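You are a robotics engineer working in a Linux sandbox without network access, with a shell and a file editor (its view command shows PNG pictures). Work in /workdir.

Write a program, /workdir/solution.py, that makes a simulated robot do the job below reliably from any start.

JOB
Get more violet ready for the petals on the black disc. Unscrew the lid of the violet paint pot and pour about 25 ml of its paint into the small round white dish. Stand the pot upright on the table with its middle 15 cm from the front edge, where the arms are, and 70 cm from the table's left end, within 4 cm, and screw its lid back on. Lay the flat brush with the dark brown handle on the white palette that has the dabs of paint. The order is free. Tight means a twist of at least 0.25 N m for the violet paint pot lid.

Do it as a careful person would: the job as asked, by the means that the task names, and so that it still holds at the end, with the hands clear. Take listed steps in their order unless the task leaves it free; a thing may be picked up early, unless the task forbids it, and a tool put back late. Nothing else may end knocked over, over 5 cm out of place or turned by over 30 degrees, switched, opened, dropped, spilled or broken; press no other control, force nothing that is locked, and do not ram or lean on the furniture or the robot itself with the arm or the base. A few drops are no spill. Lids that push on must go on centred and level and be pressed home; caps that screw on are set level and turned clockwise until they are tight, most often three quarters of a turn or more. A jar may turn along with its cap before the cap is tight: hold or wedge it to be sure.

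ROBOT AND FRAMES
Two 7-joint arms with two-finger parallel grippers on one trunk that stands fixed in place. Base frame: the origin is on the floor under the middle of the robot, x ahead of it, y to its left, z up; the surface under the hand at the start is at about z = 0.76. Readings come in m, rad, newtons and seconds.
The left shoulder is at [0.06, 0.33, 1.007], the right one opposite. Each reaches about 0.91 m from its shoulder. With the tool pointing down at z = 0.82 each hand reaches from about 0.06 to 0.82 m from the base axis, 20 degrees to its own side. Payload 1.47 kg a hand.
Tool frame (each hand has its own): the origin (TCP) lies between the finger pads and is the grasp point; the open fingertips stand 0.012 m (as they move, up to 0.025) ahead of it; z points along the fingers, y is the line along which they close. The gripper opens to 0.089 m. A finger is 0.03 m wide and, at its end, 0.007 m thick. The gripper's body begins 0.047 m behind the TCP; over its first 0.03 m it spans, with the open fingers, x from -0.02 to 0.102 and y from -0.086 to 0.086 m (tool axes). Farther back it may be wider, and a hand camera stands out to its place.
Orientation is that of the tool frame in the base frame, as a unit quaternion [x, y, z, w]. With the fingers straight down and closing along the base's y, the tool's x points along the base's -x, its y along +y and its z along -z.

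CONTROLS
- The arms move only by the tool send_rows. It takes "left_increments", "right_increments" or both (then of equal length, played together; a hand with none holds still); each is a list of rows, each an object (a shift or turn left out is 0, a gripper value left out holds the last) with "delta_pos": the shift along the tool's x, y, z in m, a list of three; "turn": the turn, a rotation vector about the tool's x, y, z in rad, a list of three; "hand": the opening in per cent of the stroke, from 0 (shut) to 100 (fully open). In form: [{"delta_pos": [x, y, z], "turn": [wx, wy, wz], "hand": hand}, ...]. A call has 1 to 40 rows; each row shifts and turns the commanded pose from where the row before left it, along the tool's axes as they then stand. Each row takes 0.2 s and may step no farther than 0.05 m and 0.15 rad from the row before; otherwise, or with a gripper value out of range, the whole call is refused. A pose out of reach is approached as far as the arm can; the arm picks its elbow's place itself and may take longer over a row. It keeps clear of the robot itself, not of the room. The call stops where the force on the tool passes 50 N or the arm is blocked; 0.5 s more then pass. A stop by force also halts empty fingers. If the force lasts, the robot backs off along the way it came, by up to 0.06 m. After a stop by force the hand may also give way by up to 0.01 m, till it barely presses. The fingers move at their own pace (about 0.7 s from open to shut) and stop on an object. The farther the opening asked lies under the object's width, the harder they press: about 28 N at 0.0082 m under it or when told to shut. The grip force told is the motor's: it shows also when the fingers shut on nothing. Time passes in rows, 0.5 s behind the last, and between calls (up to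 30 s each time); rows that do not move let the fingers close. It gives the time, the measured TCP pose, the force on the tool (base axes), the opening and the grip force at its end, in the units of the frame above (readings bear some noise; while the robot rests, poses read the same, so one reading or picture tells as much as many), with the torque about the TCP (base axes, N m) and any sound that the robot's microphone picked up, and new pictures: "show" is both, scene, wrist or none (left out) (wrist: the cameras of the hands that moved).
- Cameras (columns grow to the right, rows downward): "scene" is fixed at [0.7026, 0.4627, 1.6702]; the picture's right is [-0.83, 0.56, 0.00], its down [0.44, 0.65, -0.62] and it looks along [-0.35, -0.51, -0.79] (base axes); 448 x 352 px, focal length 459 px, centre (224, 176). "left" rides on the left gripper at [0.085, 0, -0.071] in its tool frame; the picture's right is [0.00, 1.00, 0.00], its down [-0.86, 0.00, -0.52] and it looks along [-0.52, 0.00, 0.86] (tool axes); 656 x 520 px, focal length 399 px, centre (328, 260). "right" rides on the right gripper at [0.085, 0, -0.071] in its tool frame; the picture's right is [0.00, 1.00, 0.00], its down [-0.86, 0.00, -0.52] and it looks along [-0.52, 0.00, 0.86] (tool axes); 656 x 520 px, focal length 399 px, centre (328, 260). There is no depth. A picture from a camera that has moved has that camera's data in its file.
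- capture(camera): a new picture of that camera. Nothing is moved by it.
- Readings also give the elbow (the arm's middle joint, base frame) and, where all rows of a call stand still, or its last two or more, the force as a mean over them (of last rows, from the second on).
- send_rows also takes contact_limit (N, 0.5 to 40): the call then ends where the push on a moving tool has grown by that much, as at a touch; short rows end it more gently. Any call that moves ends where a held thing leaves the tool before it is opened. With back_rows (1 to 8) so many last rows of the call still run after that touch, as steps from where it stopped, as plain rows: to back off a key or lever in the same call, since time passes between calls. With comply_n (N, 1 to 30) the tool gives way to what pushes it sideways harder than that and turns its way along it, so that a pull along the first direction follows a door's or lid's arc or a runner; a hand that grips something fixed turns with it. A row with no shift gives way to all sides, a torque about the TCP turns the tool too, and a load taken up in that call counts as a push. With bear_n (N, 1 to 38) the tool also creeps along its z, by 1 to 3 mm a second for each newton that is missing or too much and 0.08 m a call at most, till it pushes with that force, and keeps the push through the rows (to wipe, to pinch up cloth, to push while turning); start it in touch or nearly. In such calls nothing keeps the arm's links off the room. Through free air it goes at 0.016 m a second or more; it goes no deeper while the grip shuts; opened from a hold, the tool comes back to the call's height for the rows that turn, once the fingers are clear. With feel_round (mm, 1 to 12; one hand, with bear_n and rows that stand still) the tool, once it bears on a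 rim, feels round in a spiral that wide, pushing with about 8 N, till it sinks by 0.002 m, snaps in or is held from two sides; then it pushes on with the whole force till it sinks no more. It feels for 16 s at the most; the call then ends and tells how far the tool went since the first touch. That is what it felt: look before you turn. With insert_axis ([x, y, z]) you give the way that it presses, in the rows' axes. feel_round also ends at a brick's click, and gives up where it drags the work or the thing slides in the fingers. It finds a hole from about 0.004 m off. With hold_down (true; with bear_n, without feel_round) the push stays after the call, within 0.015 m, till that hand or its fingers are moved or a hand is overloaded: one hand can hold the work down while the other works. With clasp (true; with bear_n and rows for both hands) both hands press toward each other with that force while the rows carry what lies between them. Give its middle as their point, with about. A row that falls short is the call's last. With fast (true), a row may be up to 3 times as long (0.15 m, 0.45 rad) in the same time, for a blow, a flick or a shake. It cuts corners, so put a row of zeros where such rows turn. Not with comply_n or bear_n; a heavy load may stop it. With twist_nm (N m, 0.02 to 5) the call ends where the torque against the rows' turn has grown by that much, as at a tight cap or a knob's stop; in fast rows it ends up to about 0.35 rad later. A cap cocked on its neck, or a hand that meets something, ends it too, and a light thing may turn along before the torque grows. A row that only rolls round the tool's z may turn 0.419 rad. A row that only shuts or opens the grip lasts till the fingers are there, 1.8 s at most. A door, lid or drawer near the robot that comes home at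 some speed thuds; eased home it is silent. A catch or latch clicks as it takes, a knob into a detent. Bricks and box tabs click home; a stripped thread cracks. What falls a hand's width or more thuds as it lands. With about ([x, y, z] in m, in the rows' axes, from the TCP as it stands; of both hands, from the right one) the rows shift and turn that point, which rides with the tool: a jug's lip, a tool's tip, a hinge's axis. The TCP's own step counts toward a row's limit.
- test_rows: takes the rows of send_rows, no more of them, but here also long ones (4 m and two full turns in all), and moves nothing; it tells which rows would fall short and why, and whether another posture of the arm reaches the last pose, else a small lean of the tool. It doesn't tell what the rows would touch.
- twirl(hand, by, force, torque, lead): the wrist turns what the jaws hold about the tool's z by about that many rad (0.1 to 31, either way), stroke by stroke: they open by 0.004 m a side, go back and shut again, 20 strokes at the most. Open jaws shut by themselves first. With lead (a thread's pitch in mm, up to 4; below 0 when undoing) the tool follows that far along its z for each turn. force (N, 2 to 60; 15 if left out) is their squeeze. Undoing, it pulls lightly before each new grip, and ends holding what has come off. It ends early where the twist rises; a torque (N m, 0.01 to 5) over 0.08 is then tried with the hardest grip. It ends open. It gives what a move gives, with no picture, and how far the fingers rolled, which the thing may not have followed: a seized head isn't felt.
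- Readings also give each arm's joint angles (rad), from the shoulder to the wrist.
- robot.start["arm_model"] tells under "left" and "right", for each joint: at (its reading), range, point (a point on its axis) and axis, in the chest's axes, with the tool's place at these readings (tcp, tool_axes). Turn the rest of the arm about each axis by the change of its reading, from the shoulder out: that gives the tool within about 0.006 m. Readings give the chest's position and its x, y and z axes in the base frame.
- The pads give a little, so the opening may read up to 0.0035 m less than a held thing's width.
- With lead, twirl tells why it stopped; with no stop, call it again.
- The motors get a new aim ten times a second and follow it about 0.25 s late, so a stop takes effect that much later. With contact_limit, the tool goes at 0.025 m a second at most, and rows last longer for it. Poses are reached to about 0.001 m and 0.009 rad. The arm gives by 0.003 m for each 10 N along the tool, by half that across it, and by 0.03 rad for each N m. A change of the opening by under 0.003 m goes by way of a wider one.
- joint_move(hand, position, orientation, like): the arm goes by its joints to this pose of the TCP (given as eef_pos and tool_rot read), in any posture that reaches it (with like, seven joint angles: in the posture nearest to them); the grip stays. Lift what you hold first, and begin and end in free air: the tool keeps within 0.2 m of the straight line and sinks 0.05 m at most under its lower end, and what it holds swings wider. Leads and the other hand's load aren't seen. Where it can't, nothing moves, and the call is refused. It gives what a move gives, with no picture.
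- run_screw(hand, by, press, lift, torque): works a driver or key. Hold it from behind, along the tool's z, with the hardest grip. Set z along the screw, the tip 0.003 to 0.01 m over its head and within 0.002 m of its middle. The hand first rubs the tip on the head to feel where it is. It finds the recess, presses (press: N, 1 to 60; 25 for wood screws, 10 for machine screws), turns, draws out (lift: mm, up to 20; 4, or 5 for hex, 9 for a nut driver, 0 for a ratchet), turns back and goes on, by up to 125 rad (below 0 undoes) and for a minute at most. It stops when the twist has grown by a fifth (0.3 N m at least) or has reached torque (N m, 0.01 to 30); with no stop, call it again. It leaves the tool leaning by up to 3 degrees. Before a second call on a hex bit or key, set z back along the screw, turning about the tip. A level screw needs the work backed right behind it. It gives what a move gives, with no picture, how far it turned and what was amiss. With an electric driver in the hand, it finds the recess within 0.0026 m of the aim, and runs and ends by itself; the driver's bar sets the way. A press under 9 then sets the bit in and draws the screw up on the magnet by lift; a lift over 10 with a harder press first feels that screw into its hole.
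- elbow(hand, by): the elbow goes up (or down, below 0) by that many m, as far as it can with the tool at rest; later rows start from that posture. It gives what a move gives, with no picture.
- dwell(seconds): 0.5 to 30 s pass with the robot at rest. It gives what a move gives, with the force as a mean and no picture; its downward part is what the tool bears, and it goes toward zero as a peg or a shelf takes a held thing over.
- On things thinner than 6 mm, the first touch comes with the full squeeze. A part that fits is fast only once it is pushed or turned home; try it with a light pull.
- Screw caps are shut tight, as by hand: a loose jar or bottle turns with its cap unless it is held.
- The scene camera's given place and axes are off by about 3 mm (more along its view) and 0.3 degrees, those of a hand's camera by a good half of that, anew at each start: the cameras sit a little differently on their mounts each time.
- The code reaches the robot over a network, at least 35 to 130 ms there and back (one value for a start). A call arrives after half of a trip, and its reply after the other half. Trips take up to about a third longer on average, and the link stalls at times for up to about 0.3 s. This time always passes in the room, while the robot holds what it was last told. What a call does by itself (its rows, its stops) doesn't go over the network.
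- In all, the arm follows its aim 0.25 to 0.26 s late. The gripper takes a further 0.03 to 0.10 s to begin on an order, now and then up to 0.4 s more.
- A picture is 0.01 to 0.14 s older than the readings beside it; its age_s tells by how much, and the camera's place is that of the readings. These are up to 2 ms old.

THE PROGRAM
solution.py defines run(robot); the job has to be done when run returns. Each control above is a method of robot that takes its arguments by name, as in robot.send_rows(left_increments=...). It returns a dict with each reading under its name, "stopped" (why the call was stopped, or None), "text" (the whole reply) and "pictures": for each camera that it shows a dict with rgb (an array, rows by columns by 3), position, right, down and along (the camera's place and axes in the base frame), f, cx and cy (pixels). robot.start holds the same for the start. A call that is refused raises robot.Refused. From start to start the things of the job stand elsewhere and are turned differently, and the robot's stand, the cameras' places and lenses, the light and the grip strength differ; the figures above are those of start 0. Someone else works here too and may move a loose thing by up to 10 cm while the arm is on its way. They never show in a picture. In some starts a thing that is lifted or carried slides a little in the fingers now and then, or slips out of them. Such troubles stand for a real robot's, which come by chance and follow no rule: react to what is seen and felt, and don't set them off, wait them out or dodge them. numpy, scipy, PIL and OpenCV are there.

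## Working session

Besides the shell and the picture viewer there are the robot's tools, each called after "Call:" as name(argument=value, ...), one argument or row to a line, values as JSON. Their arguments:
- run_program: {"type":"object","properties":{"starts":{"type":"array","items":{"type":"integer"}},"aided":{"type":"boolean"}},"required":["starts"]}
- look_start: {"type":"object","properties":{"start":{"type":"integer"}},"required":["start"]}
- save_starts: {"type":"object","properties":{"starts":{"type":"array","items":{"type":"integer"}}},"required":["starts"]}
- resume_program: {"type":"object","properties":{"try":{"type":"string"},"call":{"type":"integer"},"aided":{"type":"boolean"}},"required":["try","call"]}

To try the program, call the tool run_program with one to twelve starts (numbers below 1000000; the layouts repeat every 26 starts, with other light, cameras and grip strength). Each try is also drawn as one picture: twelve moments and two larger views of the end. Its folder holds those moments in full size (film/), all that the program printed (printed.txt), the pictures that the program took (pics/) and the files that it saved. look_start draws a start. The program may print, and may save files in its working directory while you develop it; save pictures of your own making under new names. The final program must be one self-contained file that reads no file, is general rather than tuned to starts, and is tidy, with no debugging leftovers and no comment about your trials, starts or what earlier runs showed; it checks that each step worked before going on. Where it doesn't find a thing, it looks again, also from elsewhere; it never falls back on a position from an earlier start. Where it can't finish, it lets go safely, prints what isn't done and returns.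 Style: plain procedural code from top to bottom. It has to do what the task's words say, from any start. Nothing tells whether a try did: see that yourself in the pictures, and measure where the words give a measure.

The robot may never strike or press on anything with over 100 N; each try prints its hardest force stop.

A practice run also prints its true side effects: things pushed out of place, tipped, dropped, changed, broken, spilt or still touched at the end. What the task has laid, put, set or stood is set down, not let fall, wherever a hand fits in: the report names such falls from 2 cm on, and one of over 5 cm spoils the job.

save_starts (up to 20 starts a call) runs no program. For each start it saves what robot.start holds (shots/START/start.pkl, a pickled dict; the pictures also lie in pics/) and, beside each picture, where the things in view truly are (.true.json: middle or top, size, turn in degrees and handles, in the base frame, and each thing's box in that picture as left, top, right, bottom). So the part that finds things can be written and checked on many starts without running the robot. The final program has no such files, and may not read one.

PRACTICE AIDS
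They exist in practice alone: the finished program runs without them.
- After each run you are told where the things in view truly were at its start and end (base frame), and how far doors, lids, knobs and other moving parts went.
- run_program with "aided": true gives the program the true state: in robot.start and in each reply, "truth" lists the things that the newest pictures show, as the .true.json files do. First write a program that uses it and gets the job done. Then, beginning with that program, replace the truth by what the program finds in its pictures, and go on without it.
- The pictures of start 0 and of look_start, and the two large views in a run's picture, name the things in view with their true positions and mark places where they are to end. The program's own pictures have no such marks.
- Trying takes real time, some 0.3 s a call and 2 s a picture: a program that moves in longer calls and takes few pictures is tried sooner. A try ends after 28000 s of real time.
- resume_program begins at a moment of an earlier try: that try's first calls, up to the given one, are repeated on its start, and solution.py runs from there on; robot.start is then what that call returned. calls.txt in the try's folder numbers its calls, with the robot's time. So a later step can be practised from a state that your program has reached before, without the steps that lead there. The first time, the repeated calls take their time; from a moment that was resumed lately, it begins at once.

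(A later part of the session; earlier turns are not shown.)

```bash
cd /workdir; ls; wc -l p_*.py; cat p_head.py p_see.py
```

```text
data.py
exp.py
kin.py
lev.py
lib0.py
lib1.py
mk.sh
mont.py
p_dev.py
p_head.py
p_job.py
p_move.py
p_see.py
pics
runs
shots
solution.py
start0
summ.py
t2.py
t3.py
t_see.py
v
   32 p_dev.py
   50 p_head.py
  396 p_job.py
  143 p_move.py
  371 p_see.py
  992 total
"""Pour violet paint into the dish, stand and close the pot, and lay the brown brush on the palette."""
import re

import cv2
import numpy as np
from scipy.ndimage import gaussian_filter1d, map_coordinates
from scipy.optimize import least_squares
from scipy.spatial.transform import Rotation

TABLE_Z = 0.76
POT_HEIGHT = 0.0735            # foot to the top of the shut lid
POT_RADIUS = 0.025
LID_RADIUS = 0.0215
DISH_RIM_Z = 0.788
DISH_RADIUS = 0.0425
PALETTE_SIZE = (0.26, 0.182)
PALETTE_RIM_Z = 0.771
BRUSH_Z = 0.765
PAINT_ML = 25.0
FULL_DEPTH = 0.0147            # from the dish's rim down to the level of that much paint
FULL_RADIUS = 0.0351           # the dish's inner radius at that level
WALL_FLARE = 0.36
PUDDLE_Z = 0.768
PUDDLE_THICKNESS = 0.0055
ML_PER_DEGREE = 1.9
FROM_FRONT, FROM_LEFT = 0.15, 0.70
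TWIST = 0.45                   # N m, well over what counts as tight

SHOULDER = {'left': np.array([0.06, 0.33]), 'right': np.array([0.06, -0.33])}
SIDE = {'left': 1, 'right': -1}
CAMERA_OFFSET = np.array([0.085, 0.0, -0.071])
TIP = 0.0245                   # fingertips ahead of the TCP
OVER_LID = 0.0045              # TCP over the lid's top when gripping it
OVER_FOOT = 0.026              # TCP over the pot's foot when gripping its body
LIP = np.array([-0.044, 0.0, 0.019])   # the pouring lip in the frame of the hand that holds the body
HANDOVER = np.array([0.42, 0.13, 0.96])
UP = np.array([0.0, 0.0, 1.0])
# Where the hands look from: TCP x, y, z, then the tool's azimuth and pitch in degrees.
VIEWS = {'left': [(0.34, 0.20, 1.15, 0, 108), (0.56, 0.18, 1.10, 5, 100), (0.36, 0.00, 1.15, -10, 108),
                  (0.36, 0.42, 1.15, 40, 108)],
         'right': [(0.58, -0.16, 1.10, 0, 100), (0.34, -0.15, 1.15, 0, 108), (0.58, 0.02, 1.08, 0, 96),
                   (0.46, -0.36, 1.15, -30, 104)]}
END_VIEWS = [(0.33, 0.62, 1.15, 80, 100), (0.42, 0.72, 1.10, 85, 108), (0.30, 0.58, 1.22, 75, 92)]
PARK = {'left': (0.34, 0.40, 1.12, 45, 90), 'right': (0.36, -0.36, 1.12, -45, 90)}

latest = {}                    # the newest readings


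class NotDone(Exception):
    """A step that could not be finished."""

# ---------------------------------------------------------------- pictures


def camera_axes(pic):
    return np.array([pic['right'], pic['down'], pic['along']], float)


def to_pixels(pic, points):
    """Column and row of base-frame points."""
    q = (np.asarray(points, float) - pic['position']) @ camera_axes(pic).T
    depth = np.maximum(q[..., 2], 1e-6)
    return (pic['cx'] - 0.5 + pic['f'] * q[..., 0] / depth,
            pic['cy'] - 0.5 + pic['f'] * q[..., 1] / depth)


def to_rays(pic, col, row):
    col, row = np.asarray(col, float), np.asarray(row, float)
    rays = np.stack([(col + 0.5 - pic['cx']) / pic['f'], (row + 0.5 - pic['cy']) / pic['f'], np.ones_like(col)], -1)
    return rays @ camera_axes(pic)


def to_level(pic, col, row, z):
    """Where the rays through these pixels meet the level z."""
    rays = to_rays(pic, col, row)
    return pic['position'] + rays * ((z - pic['position'][2]) / rays[..., 2])[..., None]


def clear_of_hand(pic):
    """Mask of the part of a hand camera's picture that the fingers and their load leave free."""
    rows, cols = pic['rgb'].shape[:2]
    free = np.zeros((rows, cols), bool)
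    if pic.get('opening', 0.0) > 0.085:
        free[:int(pic['cy'] + 0.125 * pic['f'])] = True
        free[:, int(pic['cx'] - 0.30 * pic['f']):int(pic['cx'] + 0.30 * pic['f'])] = True
    else:
        free[:int(pic['cy'] + 0.02 * pic['f'])] = True
    free[:3], free[-3:], free[:, :3], free[:, -3:] = False, False, False, False
    return free


def balanced(pic):
    """The picture in units of the table top's colour."""
    if 'balanced' not in pic:
        rgb = pic['rgb'].astype(np.float32)
        sample = rgb[::4, ::4].reshape(-1, 3)
        light = sample.sum(1)
        low, high = np.percentile(light, [50, 90])
        white = np.median(sample[(light >= low) & (light <= high)], axis=0)
        pic['balanced'] = rgb / np.maximum(white, 1.0).astype(np.float32)
    return pic['balanced']


def top_view(pic, z, centre, half, cell, whole=False):
    """The level z around centre as seen from above (rows along x, columns along y), its seen part and its axes."""
    xs = centre[0] + np.arange(-half[0], half[0] + cell / 2, cell)
    ys = centre[1] + np.arange(-half[1], half[1] + cell / 2, cell)
    grid = np.stack(np.broadcast_arrays(xs[:, None], ys[None, :], z), -1)
    col, row = (np.clip(v, -9, 9999).astype(np.float32) for v in to_pixels(pic, grid))
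    image = balanced(pic)
    pixels_per_cell = cell * pic['f'] / max(pic['position'][2] - z, 0.02)
    if pixels_per_cell > 1.5:
        image = cv2.GaussianBlur(image, (0, 0), 0.4 * pixels_per_cell)
    view = cv2.remap(image, col, row, cv2.INTER_LINEAR, borderMode=cv2.BORDER_REPLICATE)
    free = np.ones(image.shape[:2], bool) if whole else clear_of_hand(pic)
    seen = cv2.remap(free.astype(np.uint8), col, row, cv2.INTER_NEAREST) > 0
    return view, seen, xs, ys


def gaze(pic, z):
    """Middle and half size of the patch of the level z that the picture shows well."""
    reach = max(pic['position'][2] - z, 0.05)
    return to_level(pic, pic['cx'], pic['cy'] - 40, z)[:2], (1.1 * reach, 1.1 * reach)


def slopes(view, blur):
    grey = cv2.GaussianBlur(np.log(view.mean(2) + 0.05), (0, 0), blur)
    return np.gradient(grey)


def violet(colours):
    """How surely each colour is the dark violet of the paint and the lid, from 0 to 1."""
    red, green, blue = np.moveaxis(colours, -1, 0)
    tint = (np.minimum(red + 0.02, blue) - green) / (green + 0.08)
    return np.clip((tint - 0.09) / 0.10, 0, 1) * np.clip((0.52 - green) / 0.08, 0, 1) * (blue > 0.9 * red)


def disc(radius, size=None):
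    size = size or int(np.ceil(radius))
    i, j = np.mgrid[-size:size + 1, -size:size + 1]
    return (np.hypot(i, j) <= radius).astype(np.float32)


def average(image, kernel):
    kernel = (kernel / kernel.sum()).astype(np.float32)
    return cv2.filter2D(image.astype(np.float32), -1, kernel, borderType=cv2.BORDER_CONSTANT)


def heading(angle):
    return np.array([np.cos(angle), np.sin(angle)])


def peak(score):
    return np.unravel_index(np.argmax(score), score.shape)


def spokes(pic, image, centre, radii, angles):
    """Values of the image along level spokes round centre, and the pixels they lie at."""
    out = np.stack([np.cos(angles), np.sin(angles), np.zeros_like(angles)], -1)
    col, row = to_pixels(pic, np.asarray(centre) + out[:, None, :] * radii[None, :, None])
    return map_coordinates(image, [row, col], order=1, mode='nearest'), col, row


# ---------------------------------------------------------------- finding things


def find_edge(pic, axis, outward, start, middle, half_length):
    """The table's edge met first when going outward from start along this axis (0: x, 1: y).

    Gives its place level with middle and its slope, or None.
    """
    cell = 0.002
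    centre, half = [middle, middle], [half_length, half_length]
    centre[axis], half[axis] = start + outward * 0.25, 0.25
    view, seen, xs, ys = top_view(pic, TABLE_Z, centre, half, cell)
    grey = np.log(view.mean(2) + 0.05)
    across, along = (xs, ys) if axis == 0 else (ys, xs)
    if axis == 1:
        grey, seen = grey.T, seen.T
    if outward < 0:
        grey, seen, across = grey[::-1], seen[::-1], across[::-1]
    grey = cv2.blur(grey, (5, 1))
    step = np.full(grey.shape, np.nan, np.float32)
    step[2:-2] = np.where(seen[:-4] & seen[4:], grey[:-4] - grey[4:], np.nan)
    slants = np.radians(np.arange(-8, 8.1, 0.5))
    strength = np.zeros((len(slants), len(across)))
    for k, slant in enumerate(slants):
        rows = np.arange(len(across))[:, None] + np.round(outward * np.tan(slant) * (along - middle) / cell).astype(int)
        line = step[np.clip(rows, 0, len(across) - 1), np.arange(len(along))]
        enough = np.isfinite(line).mean(1) > 0.5
        if enough.any():
            strength[k, enough] = np.nanpercentile(np.abs(line[enough]), 30, axis=1)
    found = np.nonzero(strength.max(0) > 0.035)[0]
    if not len(found):
        return None
    slope, place = np.tan(slants[strength[:, found[0]].argmax()]), across[found[0]]
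    for _ in range(3):
        steps = (np.abs(across[:, None] - place - slope * (along - middle)) < 0.012) & (np.abs(step) > 0.035)
        good = steps.any(0)
        if good.sum() < 20:
            return None
        first = across[steps.argmax(0)[good]] + outward * 2 * cell
        place, slope = least_squares(lambda v: v[0] + v[1] * (along[good] - middle) - first, [place, slope],
                                     loss='cauchy', f_scale=cell).x
    return float(place), float(slope)


def ring_votes(view, seen, radius, contrast, rising):
    """For each cell, the share of a circle round it (radius in cells) that runs along an edge.

    An edge that is brighter on its outer side counts by the weight rising.
    """
    gx, gy = slopes(view, 0.7)
    size = int(radius) + 3
    i, j = np.mgrid[-size:size + 1, -size:size + 1]
    ring = np.abs(np.hypot(i, j) - radius) < 0.8
    sector = np.round(np.arctan2(j, i) / (np.pi / 8)).astype(int) % 16
    votes = np.zeros(seen.shape, np.float32)
    for k in range(16):
        c, s = np.cos(k * np.pi / 8), np.sin(k * np.pi / 8)
        outward = gx * c + gy * s
        edge = np.clip((np.abs(outward) - 1.5 * np.abs(gy * c - gx * s)) / contrast, 0, 1)
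        votes += average(edge * np.where(outward > 0, rising, 1) * seen, ring & (sector == k)) / 16
    return votes


def fit_circle(pic, centre, radius, band, free_level=False, falling=False):
    """Sharper centre [x, y, z] of a level circle of about this radius, from the edges within band of it."""
    image = cv2.GaussianBlur(np.log(balanced(pic) + 0.05), (0, 0), 0.7)
    angles, radii = np.arange(120) * np.pi / 60, radius + np.linspace(-band, band, 31)
    centre = np.array(centre, float)
    for _ in range(2):
        change = 0
        for channel in range(3):
            values, col, row = spokes(pic, image[..., channel], centre, radii, angles)
            slope = gaussian_filter1d(values, 1.0, axis=1, order=1)
            change = change + (-slope if falling else np.abs(slope))
        at = change.argmax(1)
        good = (at > 0) & (at < len(radii) - 1) & (change.max(1) > 0.25 * np.median(change.max(1)))
        if good.sum() < 40:
            break
        col, row = col[good, at[good]], row[good, at[good]]

        def misfit(v):
            z, r = (v[2], radius) if free_level else (centre[2], v[2])
            return np.linalg.norm(to_level(pic, col, row, z)[:, :2] - v[:2], axis=1) - r

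        fit = least_squares(misfit, [*centre[:2], centre[2] if free_level else radius],
                            loss='cauchy', f_scale=3e-4, x_scale=1e-3).x
        centre = fit if free_level else np.array([*fit[:2], centre[2]])
    return centre


def find_dish(pic, around=None):
    """Middle of the dish, by its round rim and pale inside: (score, [x, y]) or None."""
    cell = 0.0015
    centre, half = gaze(pic, DISH_RIM_Z) if around is None else (around, (0.19, 0.19))
    view, seen, xs, ys = top_view(pic, DISH_RIM_Z, centre, half, cell)
    radius = DISH_RADIUS / cell
    pale = (view.min(2) > 0.45) & (view.max(2) - view.min(2) < 0.13)
    votes = ring_votes(view, seen, radius, 0.02, 0.4) * (average(pale | (violet(view) > 0.3), disc(radius)) > 0.85)
    i, j = peak(votes)
    if votes[i, j] < 0.52:
        return None
    return float(votes[i, j]), fit_circle(pic, [xs[i], ys[j], DISH_RIM_Z], DISH_RADIUS, 0.0025, falling=True)[:2]


def find_lid_top(pic, guess, reach, rises=(0.0,)):
    """Middle [x, y, z] of the lid's top within reach of guess, at one of these heights over it, or None."""
    cell, best = 0.0006, None
    for rise in rises:
        z = guess[2] + rise
        view, seen, xs, ys = top_view(pic, z, guess, [reach + LID_RADIUS + 0.003] * 2, cell, whole=True)
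        red, green, blue = np.moveaxis(view, -1, 0)
        tinted = (np.minimum(red, blue) > green - 0.01) & (red + blue > 2.06 * green) & (green < 0.7)
        rough = np.hypot(*slopes(view, 1.0)) > 0.06
        face = disc(0.88 * LID_RADIUS / cell)
        votes = ring_votes(view, seen, LID_RADIUS / cell, 0.04, 1.0) - 2 * average(rough, face)
        votes *= (average(tinted, face) > 0.5) & (np.hypot(xs[:, None] - guess[0], ys[None, :] - guess[1]) <= reach)
        i, j = peak(votes)
        if best is None or votes[i, j] > best[0]:
            best = votes[i, j], [xs[i], ys[j], z]
    if best[0] < 0.5:
        return None
    return fit_circle(pic, best[1], LID_RADIUS, 0.0012, free_level=len(rises) > 1)


def find_pot(pic, dish=None):
    """Rough middle of the standing pot, by the violet disc of its lid: (score, [x, y]) or None."""
    cell, z = 0.0015, TABLE_Z + POT_HEIGHT
    view, seen, xs, ys = top_view(pic, z, *gaze(pic, z), cell)
    mask = violet(view) * seen
    radius = LID_RADIUS / cell
    inside = average(mask, disc(0.9 * radius))
    outside = average(mask, disc(1.6 * radius) - disc(1.15 * radius, int(np.ceil(1.6 * radius))))
    score = inside - outside
    if dish is not None:
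        puddle = to_level(pic, *to_pixels(pic, [*dish, TABLE_Z + 0.014]), z)
        score[np.hypot(xs[:, None] - puddle[0], ys[None, :] - puddle[1]) < 0.025] = 0
    i, j = peak(score)
    if inside[i, j] < 0.85 or score[i, j] < 0.6:
        return None
    return float(score[i, j]), np.array([xs[i], ys[j]])


def find_palette(pic, around=None):
    """The pale rectangle with dabs of paint in it, or None.

    Gives (score, middle [x, y], unit vector along it, unit vector across it away from the dabs).
    """
    cell = 0.003
    centre, half = gaze(pic, PALETTE_RIM_Z) if around is None else (around, (0.3, 0.3))
    view, seen, xs, ys = top_view(pic, PALETTE_RIM_Z, centre, half, cell)
    gx, gy = slopes(view, 0.7)
    length, width = PALETTE_SIZE[0] / 2 / cell, PALETTE_SIZE[1] / 2 / cell
    size = int(np.hypot(length, width)) + 2
    i, j = np.mgrid[-size:size + 1, -size:size + 1]
    painted = (view.max(2) - view.min(2) > 0.2) & seen
    best = None
    for angle in np.radians(np.arange(0, 180, 2.5)):
        c, s = np.cos(angle), np.sin(angle)
        u, v = np.abs(i * c + j * s), np.abs(j * c - i * s)
        along, across = np.abs(gx * c + gy * s), np.abs(gy * c - gx * s)
        ends = (np.abs(u - length) < 0.8) & (v < width - 3)
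        sides = (np.abs(v - width) < 0.8) & (u < length - 3)
        score = (average(np.clip((along - 2 * across) / 0.03, 0, 1) * seen, ends)
                 + average(np.clip((across - 2 * along) / 0.03, 0, 1) * seen, sides)) / 2
        dabs = average(painted, (u < length - 5) & (v < width - 5))
        score *= (dabs > 0.005) & (dabs < 0.15)
        at = peak(score)
        if best is None or score[at] > best[0]:
            best = float(score[at]), np.array([xs[at[0]], ys[at[1]]]), angle
    score, middle, angle = best
    if score < 0.55:
        return None
    along, across = heading(angle), heading(angle + np.pi / 2)
    i, j = np.nonzero(painted)
    dabs = np.stack([xs[i], ys[j]], -1) - middle
    dabs = dabs[(np.abs(dabs @ along) < (length - 5) * cell) & (np.abs(dabs @ across) < (width - 5) * cell)]
    return score, middle, along, across if np.sum(dabs @ across) < 0 else -across


def brown(colours):
    """How surely each colour is the dark brown of the brush's handle, from 0 to 1."""
    red, green, blue = np.moveaxis(colours, -1, 0)
    warm = (red - blue) / (red + 0.05)
    hue = (green - blue) / np.maximum(red - blue, 1e-3)
    return (np.clip((warm - 0.08) / 0.08, 0, 1) * np.clip((0.68 - red) / 0.08, 0, 1)
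            * np.clip((0.62 - warm) / 0.10, 0, 1) * (hue > -0.05) * (hue < 0.62))


def find_brush(pic, around=None):
    """The long thin dark brown handle: (score, middle of the brush [x, y], unit vector to its head) or None."""
    cell = 0.0015
    centre, half = gaze(pic, BRUSH_Z) if around is None else (around, (0.21, 0.21))
    view, seen, xs, ys = top_view(pic, BRUSH_Z, centre, half, cell, whole=True)
    mask = brown(view) * seen
    warm = (view[..., 0] > 1.2 * view[..., 2] + 0.02) & seen
    size = int(0.05 / cell)
    i, j = np.mgrid[-size:size + 1, -size:size + 1]
    best = None
    for angle in np.radians(np.arange(0, 180, 4)):
        c, s = np.cos(angle), np.sin(angle)
        u, v = np.abs(i * c + j * s) * cell, np.abs(j * c - i * s) * cell
        core, flanks = (u < 0.045) & (v < 0.0025), (u < 0.045) & (v > 0.007) & (v < 0.012)
        score = average(mask, core) - 2 * average(warm, flanks)
        at = peak(score)
        if best is None or score[at] > best[0]:
            best = float(score[at]), np.array([xs[at[0]], ys[at[1]]]), angle
    score, middle, angle = best
    if score < 0.55:
        return None
    i, j = np.nonzero(mask > 0.4)
    points = np.stack([xs[i], ys[j]], -1)
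    for _ in range(3):
        along, across = heading(angle), heading(angle + np.pi / 2)
        u, v = (points - middle) @ along, (points - middle) @ across
        on = np.nonzero(np.abs(v) < 0.006)[0]
        on = on[np.argsort(u[on])]
        pieces = np.split(on, np.nonzero(np.diff(u[on]) > 0.012)[0] + 1)
        on = max(pieces, key=lambda piece: np.sum(np.abs(u[piece]) < 0.045))
        slope, offset = np.polyfit(u[on], v[on], 1)
        halfway = np.mean(np.percentile(u[on], [0.5, 99.5]))
        middle = middle + halfway * along + (offset + slope * halfway) * across
        angle += np.arctan(slope)
    i, j = np.nonzero(warm & (view[..., 0] > 1.35 * view[..., 1]))
    points = np.stack([xs[i], ys[j]], -1) - middle
    u, v = points @ heading(angle), points @ heading(angle + np.pi / 2)
    bristles = np.sign(u[(np.abs(np.abs(u) - 0.102) < 0.02) & (np.abs(v) < 0.008)]).sum()
    head = heading(angle) * (-1 if bristles < 0 else 1)
    return score, middle + head * (0.016 if abs(bristles) > 8 else 0.0), head


def paint_in_dish(pic, dish):
    """Millilitres of paint in the dish, and whether read from a settled level rather than a puddle's spread."""
    green = cv2.GaussianBlur(balanced(pic)[..., 1], (0, 0), 0.5)
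    away = np.arctan2(*(dish - pic['position'][:2])[::-1])
    angles, radii = away + np.radians(np.arange(-95, 96, 2.5)), np.linspace(0.024, 0.044, 101)
    values, col, row = spokes(pic, green, [*dish, DISH_RIM_Z - FULL_DEPTH], radii, angles)
    wall = np.percentile(values[:, 65:80], 60)
    edge = []
    for value, c, r in zip(values - (wall + 0.15) / 2, col, row):
        rises = [k for k in np.nonzero((value[:-11] < 0) & (value[1:-10] >= 0))[0] if (value[k + 1:k + 11] > 0).all()]
        if rises:
            k = rises[-1] + value[rises[-1]] / (value[rises[-1]] - value[rises[-1] + 1])
            edge.append([np.interp(k, np.arange(len(c)), c), np.interp(k, np.arange(len(r)), r)])
    if len(edge) > 30:
        col, row = np.transpose(edge)

        def misfit(v):
            reach = np.linalg.norm(to_level(pic, col, row, DISH_RIM_Z - v[0])[:, :2] - dish, axis=1)
            return reach - v[1]

        fit = least_squares(misfit, [FULL_DEPTH, FULL_RADIUS], loss='cauchy', f_scale=2e-4, x_scale=1e-3)
        depth, radius = fit.x
        if np.median(np.abs(fit.fun)) < 3e-4 and abs(radius - FULL_RADIUS + WALL_FLARE * (depth - FULL_DEPTH)) < 0.0012:
            return PAINT_ML + (FULL_DEPTH - depth) * np.pi * radius ** 2 * 1e6, True
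    cell = 0.0005
    view, _, xs, ys = top_view(pic, PUDDLE_Z, dish, (0.04, 0.04), cell)
    dark = (view[..., 1] < 0.42) & (np.hypot(xs[:, None] - dish[0], ys[None, :] - dish[1]) < 0.033)
    return dark.sum() * cell ** 2 * PUDDLE_THICKNESS * 1e6, False
```

```bash
cd /workdir; cat p_move.py p_dev.py mk.sh
```

```text
# ---------------------------------------------------------------- moving


def note(reply):
    latest.update(reply)
    return reply


def turn(vector):
    return Rotation.from_rotvec(vector).as_matrix()


def tool(azimuth, pitch=90.0):
    """Tool axes with the fingers pitched down toward this azimuth (degrees) and closing level."""
    azimuth, pitch = np.radians([azimuth, pitch])
    z = np.array([np.cos(azimuth) * np.cos(pitch), np.sin(azimuth) * np.cos(pitch), -np.sin(pitch)])
    y = np.array([-np.sin(azimuth), np.cos(azimuth), 0.0])
    return np.column_stack([np.cross(y, z), y, z])


def stance(view):
    return np.array(view[:3], float), tool(*view[3:])


def pose(hand):
    return np.array(latest[hand + '_eef_pos'], float), Rotation.from_quat(latest[hand + '_tool_rot']).as_matrix()


def width(hand):
    return latest[hand + '_gripper_width']


def bearing(hand, place):
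    return np.degrees(np.arctan2(*(place[:2] - SHOULDER[hand])[::-1]))


def azimuth_of(axes):
    return np.degrees(np.arctan2(-axes[0, 1], axes[1, 1]))


def wrapped(degrees):
    return (degrees + 180) % 360 - 180


def wrist_angle(hand, place, azimuth):
    """About where the last joint stands, in degrees, with the tool pointing down; its range ends near +-175."""
    return wrapped(SIDE[hand] * (azimuth - bearing(hand, place)) - 180)


def between(first, second, share):
    spin = Rotation.from_matrix(first[1].T @ second[1]).as_rotvec()
    return first[0] + share * (second[0] - first[0]), first[1] @ turn(share * spin)


def follow(robot, paths, speed=0.24, spin=0.72, opening=None, rest=2, **options):
    """Take each named hand through its list of poses, easing in and out. Gives why it was stopped, or None."""
    paths = {hand: [pose(hand)] + list(path) for hand, path in paths.items()}
    times = {}
    for hand, path in paths.items():
        legs = [max(np.linalg.norm(b[0] - a[0]) / speed, Rotation.from_matrix(a[1].T @ b[1]).magnitude() / spin, 1e-6)
                for a, b in zip(path, path[1:])]
        times[hand] = np.r_[0, np.cumsum(legs)]
    count = int(np.ceil(1.5 * max(t[-1] for t in times.values()) / 0.2))
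    shares = np.linspace(0, 1, count + 1)
    rows = {}
    for hand, path in paths.items():
        at = np.interp(shares ** 2 * (3 - 2 * shares) * times[hand][-1], times[hand], np.arange(len(path)))
        leg = np.minimum(at.astype(int), len(path) - 2)
        poses = [between(path[k], path[k + 1], share - k) for k, share in zip(leg, at)]
        rows[hand] = [{'delta_pos': (a[1].T @ (b[0] - a[0])).tolist(),
                       'turn': Rotation.from_matrix(a[1].T @ b[1]).as_rotvec().tolist()}
                      for a, b in zip(poses, poses[1:])] + [{} for _ in range(rest)]
        if opening is not None:
            rows[hand][0]['hand'] = opening
    for first in range(0, count + rest, 40):
        reply = note(robot.send_rows(**{hand + '_increments': rows[hand][first:first + 40] for hand in rows}, **options))
        if reply['stopped']:
            return reply['stopped']
    return None


def move(robot, hand, place, axes=None, **options):
    return follow(robot, {hand: [(np.array(place, float), pose(hand)[1] if axes is None else axes)]}, **options)


def shift(robot, hand, by, **options):
    return move(robot, hand, pose(hand)[0] + by, **options)


def way_to(hand, place, axes):
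    """Poses to a downward goal, turning round whichever way keeps the wrist inside its range."""
    start = pose(hand)
    yaw = wrapped(azimuth_of(axes) - azimuth_of(start[1]))
    wrist = np.degrees(latest[hand + '_joint angles'][6])
    wrist += SIDE[hand] * (yaw - wrapped(bearing(hand, place) - bearing(hand, start[0])))
    if abs(wrist) > 188:
        yaw -= SIDE[hand] * np.sign(wrist) * 360
    unturned = place, turn(-np.radians(yaw) * UP) @ axes
    path = [(share, *between(start, unturned, share)) for share in np.linspace(0, 1, 9)[1:]]
    return [(at, turn(share * np.radians(yaw) * UP) @ leaning) for share, at, leaning in path]


def travel(robot, hand, place, axes, clear=0.92, **options):
    """Go to a downward pose, over the things on the table where it lies far off."""
    place, here = np.array(place, float), pose(hand)[0]
    far = np.linalg.norm(place[:2] - here[:2]) > 0.03
    if far and here[2] < clear - 0.01:
        shift(robot, hand, (clear - here[2]) * UP, rest=0)
    path = way_to(hand, place + max(clear - place[2], 0) * far * UP, axes)
    stopped = follow(robot, {hand: path + [(place, axes)]}, **options)
    return stopped or (None if np.linalg.norm(pose(hand)[0] - place) < 0.015 else 'out of reach')


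def touch(robot, hand, place, limit):
    """Creep to place; True if something was met on the way."""
    return move(robot, hand, place, speed=0.025, rest=0, contact_limit=limit) is not None


def grip(robot, hand, opening):
    note(robot.send_rows(**{hand + '_increments': [{'hand': opening}]}))
    return width(hand)


def look(robot, hand):
    pic = dict(robot.capture(camera=hand)['pictures'][hand])
    pic.update(position=np.array(pic['position'], float), opening=width(hand))
    return pic


def park(robot, hand):
    travel(robot, hand, *stance(PARK[hand]), rest=1)


def search(robot, hand, finder, name):
    """Look for a thing from each of the hand's viewpoints, twice over."""
    for view in VIEWS[hand] * 2:
        travel(robot, hand, *stance(view), rest=1)
        found = finder(look(robot, hand))
        if found:
            return found
    raise NotDone(f'the {name} is not to be seen')


import time as _t, builtins as _b
_LOG=open('log.txt','w',buffering=1); _T0=_t.time()
def print(*a): _b.print(*a,file=_LOG)
def _short(v):
    if isinstance(v,np.ndarray): return np.array2string(np.round(v,4),separator=' ').replace('\n','')
    if isinstance(v,(tuple,list)): return '('+' '.join(map(_short,v))+')'
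    return '%.4f'%v if isinstance(v,(float,np.floating)) else str(v)
def _wrap(name):
    f=globals()[name]
    def g(*a,**k):
        r=f(*a,**k); print(f"  {name} ->",_short(r)[:150]); return r
    globals()[name]=g
for _n in ('find_dish','find_pot','find_palette','find_brush','find_lid_top','find_edge','lid_depth','paint_in_dish','twirl','standing_place'): _wrap(_n)
class _Spy:
    def __init__(s,r): s._r=r; s.start=r.start; s.Refused=r.Refused; s.n=0
    def __getattr__(s,name):
        def call(**k):
            import sys
            fr=sys._getframe(1); st=[]
            while fr and len(st)<4: st.append(fr.f_code.co_name); fr=fr.f_back
            st=[x for x in st if x not in('follow','move','g','run','<module>')][:2]
            r=getattr(s._r,name)(**k); s.n+=1
            if name=='capture': print(f"#{s.n} pic {k['camera']}"); return r
            hs=[h for h in ('left','right') if h+'_increments' in k or k.get('hand')==h]
            o=' '.join(f"{h[0].upper()}{r[h+'_eef_pos']} az{azimuth_of(Rotation.from_quat(r[h+'_tool_rot']).as_matrix()):.0f} q4 {r[h+'_joint angles'][3]:.2f} q7 {r[h+'_joint angles'][6]:.2f} w{r[h+'_gripper_width']} F{np.linalg.norm(r[h+'_wrist_force']):.0f}" for h in hs)
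            ex=[l[:110] for l in r['text'].split('\n') if not l.startswith(('t:','left_','right_','chest','left joints','right joints','fingers','strokes'))]
            print(f"#{s.n} [{r['t']:.0f}|{_t.time()-_T0:.0f}] {'<'.join(st)} {o}",*(['!!']+ex if ex else [])); return r
        return call
_run=run
def run(robot): _run(_Spy(robot))
cd /workdir; cat p_head.py p_see.py p_move.py p_job.py "$@" > solution.py; python3 -m pyflakes solution.py 2>/dev/null; python3 -c "import ast;ast.parse(open('solution.py').read())"
```

```bash
cd /workdir; cat p_job.py
```

```text
# ---------------------------------------------------------------- the table


def survey(robot):
    """Where the pot is to stand, and the first sight of each thing (None where there was none)."""
    follow(robot, {'left': [stance(END_VIEWS[0])], 'right': [stance(VIEWS['right'][1])]}, opening=100, rest=1)
    end_pic, pics = look(robot, 'left'), [look(robot, 'right')]
    follow(robot, {'left': [stance(VIEWS['left'][0])], 'right': [stance(VIEWS['right'][0])]}, rest=1)
    pics += [look(robot, 'left'), look(robot, 'right')]
    known = {}
    for name, finder in (('dish', find_dish), ('pot', find_pot), ('palette', find_palette), ('brush', find_brush)):
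        known[name] = max(filter(None, map(finder, pics)), key=lambda found: found[0], default=None)
    fronts = [find_edge(pic, 0, -1, 0.45, 0.05, 0.25) for pic in pics[:2]]
    known['front'] = max(filter(None, fronts), default=None)
    known['end'] = find_edge(end_pic, 1, 1, 0.5, 0.42, 0.16)
    return known


def standing_place(robot, known):
    """The place on the table that the job names for the pot."""
    front, end = known['front'], known['end']
    if front is None:
        front = search(robot, 'left', lambda pic: find_edge(pic, 0, -1, 0.45, 0.05, 0.25), "table's front edge")
    for view in END_VIEWS[1:]:
        if end is None:
            travel(robot, 'left', *stance(view), rest=1)
            end = find_edge(look(robot, 'left'), 1, 1, 0.5, 0.42, 0.16)
    if end is None:
        raise NotDone("the table's left end is not to be seen")
    y = end[0] - FROM_LEFT
    return np.array([front[0] + front[1] * (y - 0.05) + FROM_FRONT, y])


# ---------------------------------------------------------------- the brush


def reaching(place, along):
    """Axes of the right hand closing across this direction, leaning out as far as the reach needs."""
    azimuth = np.degrees(np.arctan2(along[1], along[0]))
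    azimuth = min((azimuth, azimuth + 180), key=lambda a: abs(wrist_angle('right', place, a) + 45))
    out = place[:2] - SHOULDER['right']
    lean = np.arcsin(np.clip((np.linalg.norm(out) - 0.70) / 0.26, 0, 0.6))
    return turn(lean * np.array([out[1], -out[0], 0]) / np.linalg.norm(out)) @ tool(azimuth)


def holds_brush():
    return 0.005 < width('right') < 0.014


def pick_brush(robot, brush):
    """Close the right hand on the brush and lift it. Gives its head's direction in the tool frame, or None."""
    for _ in range(6):
        _, middle, head = brush
        axes = reaching(middle, head)
        place = np.r_[middle, BRUSH_Z] - (TIP - 0.002) * axes[:, 2]
        travel(robot, 'right', place + 0.045 * UP, axes, clear=0.88, opening=28, rest=3)
        brush = find_brush(look(robot, 'right'), middle)
        if brush is None:
            return None
        off = brush[1] - middle
        if abs(off @ head) < 0.02 and abs(np.cross(head, off)) < 0.008 and abs(head @ brush[2]) > 0.995:
            break
    else:
        return None
    place[:2] += off - (off @ head) * head
    move(robot, 'right', place + 0.014 * UP, speed=0.1)
    touch(robot, 'right', place - 0.008 * UP, 2.5)
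    shift(robot, 'right', 0.0012 * UP, rest=1)
    grip(robot, 'right', 0)
    if holds_brush():
        shift(robot, 'right', 0.07 * UP, speed=0.12)
    return axes.T @ np.r_[head, 0] if holds_brush() else None


def put_brush(robot, palette, head):
    """Lay the held brush along the palette, beside the dabs, if it stays in the hand and the palette in sight."""
    for _ in range(4):
        _, middle, along, aside = palette
        axes = reaching(middle, along)
        pointing = axes @ head
        axes = Rotation.align_vectors([pointing * [1, 1, 0]], [pointing])[0].as_matrix() @ axes
        place = np.r_[middle + 0.016 * aside - 0.01 * pointing[:2], BRUSH_Z + 0.004] - (TIP - 0.002) * axes[:, 2]
        travel(robot, 'right', place + 0.20 * UP - 0.05 * axes[:, 0], axes, clear=0.88)
        if not holds_brush():
            return
        palette = find_palette(look(robot, 'right'), middle)
        if palette is None:
            palette = search(robot, 'right', find_palette, 'palette')
        elif np.linalg.norm(palette[1] - middle) < 0.015 and abs(palette[2] @ along) > 0.99:
            break
    move(robot, 'right', place + 0.025 * UP, axes, speed=0.18)
    if holds_brush():
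        touch(robot, 'right', place - 0.008 * UP, 2.5)
        shift(robot, 'right', 0.0008 * UP, rest=1)
    grip(robot, 'right', 28)
    shift(robot, 'right', 0.06 * UP, speed=0.15, rest=0)


def lies_on(brush, palette):
    _, middle, along, aside = palette
    ends = np.array([brush[1] - 0.077 * brush[2], brush[1] + 0.097 * brush[2]]) - middle
    return np.abs(ends @ along).max() < PALETTE_SIZE[0] / 2 - 0.005 and np.abs(ends @ aside).max() < PALETTE_SIZE[1] / 2 - 0.02


def view_palette(robot, known):
    """Look anew at the palette and for the brush."""
    grip(robot, 'right', 100)
    known['brush'] = None
    if known['palette']:
        middle = known['palette'][1]
        azimuth = bearing('right', middle) - 25
        pitch = np.interp(np.linalg.norm(middle - SHOULDER['right']), [0.5, 0.75], [108, 92])
        travel(robot, 'right', np.r_[middle - (108 - pitch) * 0.005 * heading(np.radians(azimuth)), 1.08], tool(azimuth, pitch))
        pic = look(robot, 'right')
        known['palette'], known['brush'] = find_palette(pic, middle), find_brush(pic)


def brush_job(robot, known):
    for _ in range(6):
        known['palette'] = known['palette'] or search(robot, 'right', find_palette, 'palette')
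        known['brush'] = known['brush'] or search(robot, 'right', find_brush, 'brush')
        if lies_on(known['brush'], known['palette']):
            return
        head = pick_brush(robot, known['brush'])
        if head is None:
            grip(robot, 'right', 28)
        else:
            put_brush(robot, known['palette'], head)
        shift(robot, 'right', max(0.88 - pose('right')[0][2], 0) * UP, rest=0)
        view_palette(robot, known)
    raise NotDone('the brush would not stay on the palette')


# ---------------------------------------------------------------- the pot and its lid


def holds_lid():
    return 0.039 < width('left') < 0.047


def holds_body():
    return 0.046 < width('right') < 0.054


def lid_depth(robot):
    """How far the lid's top lies along the left tool's z from its TCP, as its camera sees it, or None."""
    place, axes = pose('left')
    pic = look(robot, 'left')
    top = find_lid_top(pic, place - OVER_LID * UP, 0.009, np.arange(-0.014, 0.005, 0.002))
    if top is None:
        return None
    ray = axes.T @ (top - pic['position'])
    return CAMERA_OFFSET[2] - CAMERA_OFFSET[0] * ray[2] / ray[0]


def sight_pot(robot, known):
    """With the open left hand over the standing pot, the middle of its lid's top."""
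    for _ in range(5):
        dish = known['dish'] and known['dish'][1]
        known['pot'] = known['pot'] or search(robot, 'left', lambda pic: find_pot(pic, dish), 'violet pot')
        top = np.r_[known['pot'][1], TABLE_Z + POT_HEIGHT]
        travel(robot, 'left', top + 0.09 * UP, tool(bearing('left', top) + 40), opening=100)
        pic = look(robot, 'left')
        seen = find_lid_top(pic, top, 0.025)
        if seen is not None:
            known['pot'] = 1.0, seen[:2]
            return seen
        known['pot'] = find_pot(pic, dish)
    raise NotDone('the pot is not to be seen standing')


def grip_pot(robot, known):
    """Close the left hand on the lid of the standing pot. Gives the lid's depth in that hand."""
    for _ in range(5):
        top = sight_pot(robot, known)
        move(robot, 'left', top + 0.035 * UP, speed=0.15, rest=3)
        top = find_lid_top(look(robot, 'left'), top, 0.008)
        if top is None:
            continue
        if not touch(robot, 'left', top + OVER_LID * UP, 4):
            grip(robot, 'left', 0)
            if holds_lid():
                return lid_depth(robot)
            grip(robot, 'left', 100)
        shift(robot, 'left', 0.05 * UP, speed=0.1)
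    raise NotDone('the pot could not be gripped')


def hand_over(robot, known):
    """Lift the pot by its lid and take its body in the right hand."""
    park(robot, 'right')
    travel(robot, 'right', (0.40, -0.15, 1.05), tool(90), opening=100, rest=0)
    move(robot, 'right', HANDOVER + [0, -0.20, 0], tool(90, 0), rest=0)
    for _ in range(4):
        before = grip_pot(robot, known)
        shift(robot, 'left', (HANDOVER[2] - pose('left')[0][2]) * UP, speed=0.12, rest=0)
        if holds_lid():
            travel(robot, 'left', HANDOVER, tool(0), speed=0.15, rest=3)
        if holds_lid():
            break
    else:
        raise NotDone('the pot kept slipping out of the hand')
    after = lid_depth(robot)
    slid = 0.0 if before is None or after is None else after - before
    top = pose('left')[0] - (OVER_LID + slid) * UP
    body = top - (POT_HEIGHT - OVER_FOOT) * UP
    move(robot, 'right', body + [0, -0.09, 0], tool(90, 0), rest=3)
    if touch(robot, 'right', body, 5):
        raise NotDone('the right hand met something on its way to the pot')
    grip(robot, 'right', 0)
    if not holds_body():
        raise NotDone('the right hand has no hold on the pot')
    top[:2] = pose('right')[0][0], pose('left')[0][1]
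    grip(robot, 'left', 70)
    move(robot, 'left', top + OVER_LID * UP, tool(0), speed=0.05, rest=3)
    return top


def twirl(robot, **options):
    """Turn the lid. Gives how far the fingers rolled and why they stopped."""
    reply = note(robot.twirl(hand='left', **options))
    rolled = re.search(r'fingers rolled: (-?[\d.]+)', reply['text'])
    return abs(float(rolled.group(1))) if rolled else 0.0, reply['stopped'] or ''


def unscrew(robot):
    """Undo the lid and lift it off. Gives the left hand's pose as the lid left the neck."""
    for force in (40, 55, 60):
        _, why = twirl(robot, by=-12, force=force, lead=-3)
        if 'come off' in why and holds_lid():
            off = pose('left')
            shift(robot, 'left', 0.06 * UP, speed=0.1, rest=1)
            return off
    raise NotDone('the lid would not come off')


def screw_on(robot, off):
    """Feel the lid onto the neck and turn it till it is tight."""
    for _ in range(3):
        travel(robot, 'left', off[0] + 0.05 * UP, off[1], speed=0.15, rest=3)
        if not holds_lid():
            raise NotDone('the lid has left the hand')
        look(robot, 'left')
        move(robot, 'left', off[0] + 0.008 * UP, off[1], speed=0.08, rest=3)
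        note(robot.send_rows(left_increments=[{}, {}, {}], bear_n=8, feel_round=6))
        rolled, why = 0.0, ''
        while not why and rolled < 30:
            more, why = twirl(robot, by=12, force=30, torque=TWIST, lead=3)
            rolled += max(more, 1.0)
        if 'torque asked' in why and rolled > 3.0:
            return
        unscrew(robot)
    raise NotDone('the lid would not screw tight')


def set_down(robot, known, goal):
    """Stand the pot, which hangs by its lid in the left hand, on the table at goal, clear of the dish."""
    spot = goal.copy()
    if known['dish']:
        gap = spot - known['dish'][1]
        spot += gap / np.linalg.norm(gap) * np.clip(DISH_RADIUS + POT_RADIUS + 0.01 - np.linalg.norm(gap), 0, 0.03)
    place = np.r_[spot, TABLE_Z + POT_HEIGHT + OVER_LID]
    travel(robot, 'left', place + 0.05 * UP, tool(azimuth_of(pose('left')[1])), speed=0.15, clear=0.91)
    if holds_lid():
        touch(robot, 'left', place - 0.008 * UP, 3)
        known['pot'] = 1.0, spot
    else:
        known['pot'] = None
    grip(robot, 'left', 100)
    shift(robot, 'left', 0.08 * UP, speed=0.12, rest=1)
    return spot


# ---------------------------------------------------------------- pouring


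def pour_azimuth(dish):
    """The way the pot tips: to the left, or more toward the robot where the arm would be cramped."""
    for azimuth in range(90, 150, 10):
        if np.linalg.norm(dish - 0.148 * heading(np.radians(azimuth)) - SHOULDER['right']) > 0.35:
            return azimuth
    return 150


def pouring(dish, tilt):
    """Pose of the right hand with the lip over the dish and the pot tilted by so many degrees."""
    azimuth = pour_azimuth(dish)
    height = np.interp(tilt, [0, 25, 45, 55, 70, 90], [0.175, 0.125, 0.062, 0.046, 0.032, 0.024])
    axes = tool(azimuth, tilt)
    return np.r_[dish + 0.002 * heading(np.radians(azimuth)), DISH_RIM_Z + height] - axes @ LIP, axes


def tip(robot, dish, start, end, spin):
    tilts = np.linspace(start, end, 2 + int(abs(end - start) / 4))
    return follow(robot, {'right': [pouring(dish, tilt) for tilt in tilts[1:]]}, speed=0.1, spin=spin, rest=0)


def watch_dish(robot, known):
    """Bring the left camera beside the dish and the upright pot over it. Gives the dish's middle."""
    for _ in range(5):
        known['dish'] = known['dish'] or search(robot, 'left', find_dish, 'dish')
        dish = known['dish'][1]
        place, axes = pouring(dish, 15)
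        follow(robot, {'right': [(place + 0.025 * UP, axes)]}, speed=0.15, spin=0.4, rest=1)
        travel(robot, 'left', np.r_[dish + [0, 0.08], 0.975], tool(-90, 80), speed=0.18, clear=1.02, rest=3)
        known['dish'] = find_dish(look(robot, 'left'), dish)
        if known['dish'] and np.linalg.norm(known['dish'][1] - dish) < 0.007:
            return known['dish'][1]
        move(robot, 'left', np.r_[np.maximum(dish + [0, 0.2], [0.3, 0.15]), 1.1])
        if not known['dish']:
            move(robot, 'right', (0.45, -0.30, 0.97), tool(90, 0), speed=0.15, spin=0.4)
    raise NotDone('the dish does not stay in sight')


def pour(robot, known):
    """Tip the pot a little farther each time, till the dish holds enough. Gives the millilitres in it."""
    dish = watch_dish(robot, known)
    tilt, steepest, poured = 15.0, 55.0, 0.0
    for _ in range(14):
        if tilt < steepest - 12:
            tip(robot, dish, tilt, steepest - 10, 0.45)
            tilt = steepest - 10
        tip(robot, dish, tilt, steepest, 0.17)
        tilt = steepest
        note(robot.dwell(seconds=2.5 if poured == 0 and steepest < 56 else 5.5))
        pic = look(robot, 'left')
        seen = find_dish(pic, dish)
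        if not holds_body():
            raise NotDone('the open pot has left the hand')
        if seen is None or np.linalg.norm(seen[1] - dish) > 0.01:
            tip(robot, dish, tilt, 15, 0.6)
            known['dish'], tilt = seen, 15.0
            dish = watch_dish(robot, known)
            continue
        poured, _ = paint_in_dish(pic, seen[1])
        if poured > 15.5:
            tip(robot, dish, tilt, tilt - 12, 0.5)
            tilt -= 12
            for _ in range(3):
                note(robot.dwell(seconds=2.5))
                pic = look(robot, 'left')
                seen = find_dish(pic, dish) or seen
                poured, settled = paint_in_dish(pic, seen[1])
                if settled:
                    break
        print(f'tilt {steepest:.1f}: {poured:.1f} ml')
        if poured > PAINT_ML - 1.5 or steepest >= 85:
            break
        steepest += min((PAINT_ML - poured) / ML_PER_DEGREE, 5.0)
    tip(robot, dish, tilt, 0, 0.5)
    return poured


def paint_job(robot, known):
    goal = standing_place(robot, known)
    top = hand_over(robot, known)
    off = unscrew(robot)
    holding = pose('right')
    look(robot, 'right')
    move(robot, 'left', off[0] + [0, 0.10, 0.10], rest=0)
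    poured = pour(robot, known)
    move(robot, 'left', np.r_[np.maximum(pose('left')[0][:2], off[0][:2] + [-0.1, 0.08]), off[0][2] + 0.10], rest=0)
    move(robot, 'right', *holding, speed=0.15, spin=0.4, rest=3)
    look(robot, 'right')
    screw_on(robot, off)
    move(robot, 'left', top + OVER_LID * UP, speed=0.05, rest=3)
    grip(robot, 'left', 0)
    if not holds_lid():
        raise NotDone('the left hand has no hold on the shut pot')
    grip(robot, 'right', 100)
    shift(robot, 'right', [0, -0.12, 0], speed=0.15, rest=0)
    move(robot, 'right', (0.42, -0.15, 1.05), tool(90), rest=0)
    for _ in range(4):
        spot = set_down(robot, known, goal)
        if np.linalg.norm(sight_pot(robot, known)[:2] - spot) < 0.012:
            print(f'The dish holds about {poured:.0f} ml; the shut pot stands at {np.round(known["pot"][1], 3)}.')
            return
        grip_pot(robot, known)
        shift(robot, 'left', 0.05 * UP, speed=0.12, rest=0)
    raise NotDone('the pot does not stay at its place')


def run(robot):
    note(robot.start)
    known = survey(robot)
    for job in (brush_job, paint_job):
        try:
            job(robot, known)
        except NotDone as why:
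            print('Not done:', why)
    park(robot, 'left')
    view_palette(robot, known)
    brush_job(robot, known)
    park(robot, 'right')
```

```bash
cd /workdir; sed -i 's/abs(np.cross(head, off)) < 0.008/np.linalg.norm(off - (off @ head) * head) < 0.008/' p_job.py; sh mk.sh p_dev.py
```

```text
(no output)
```

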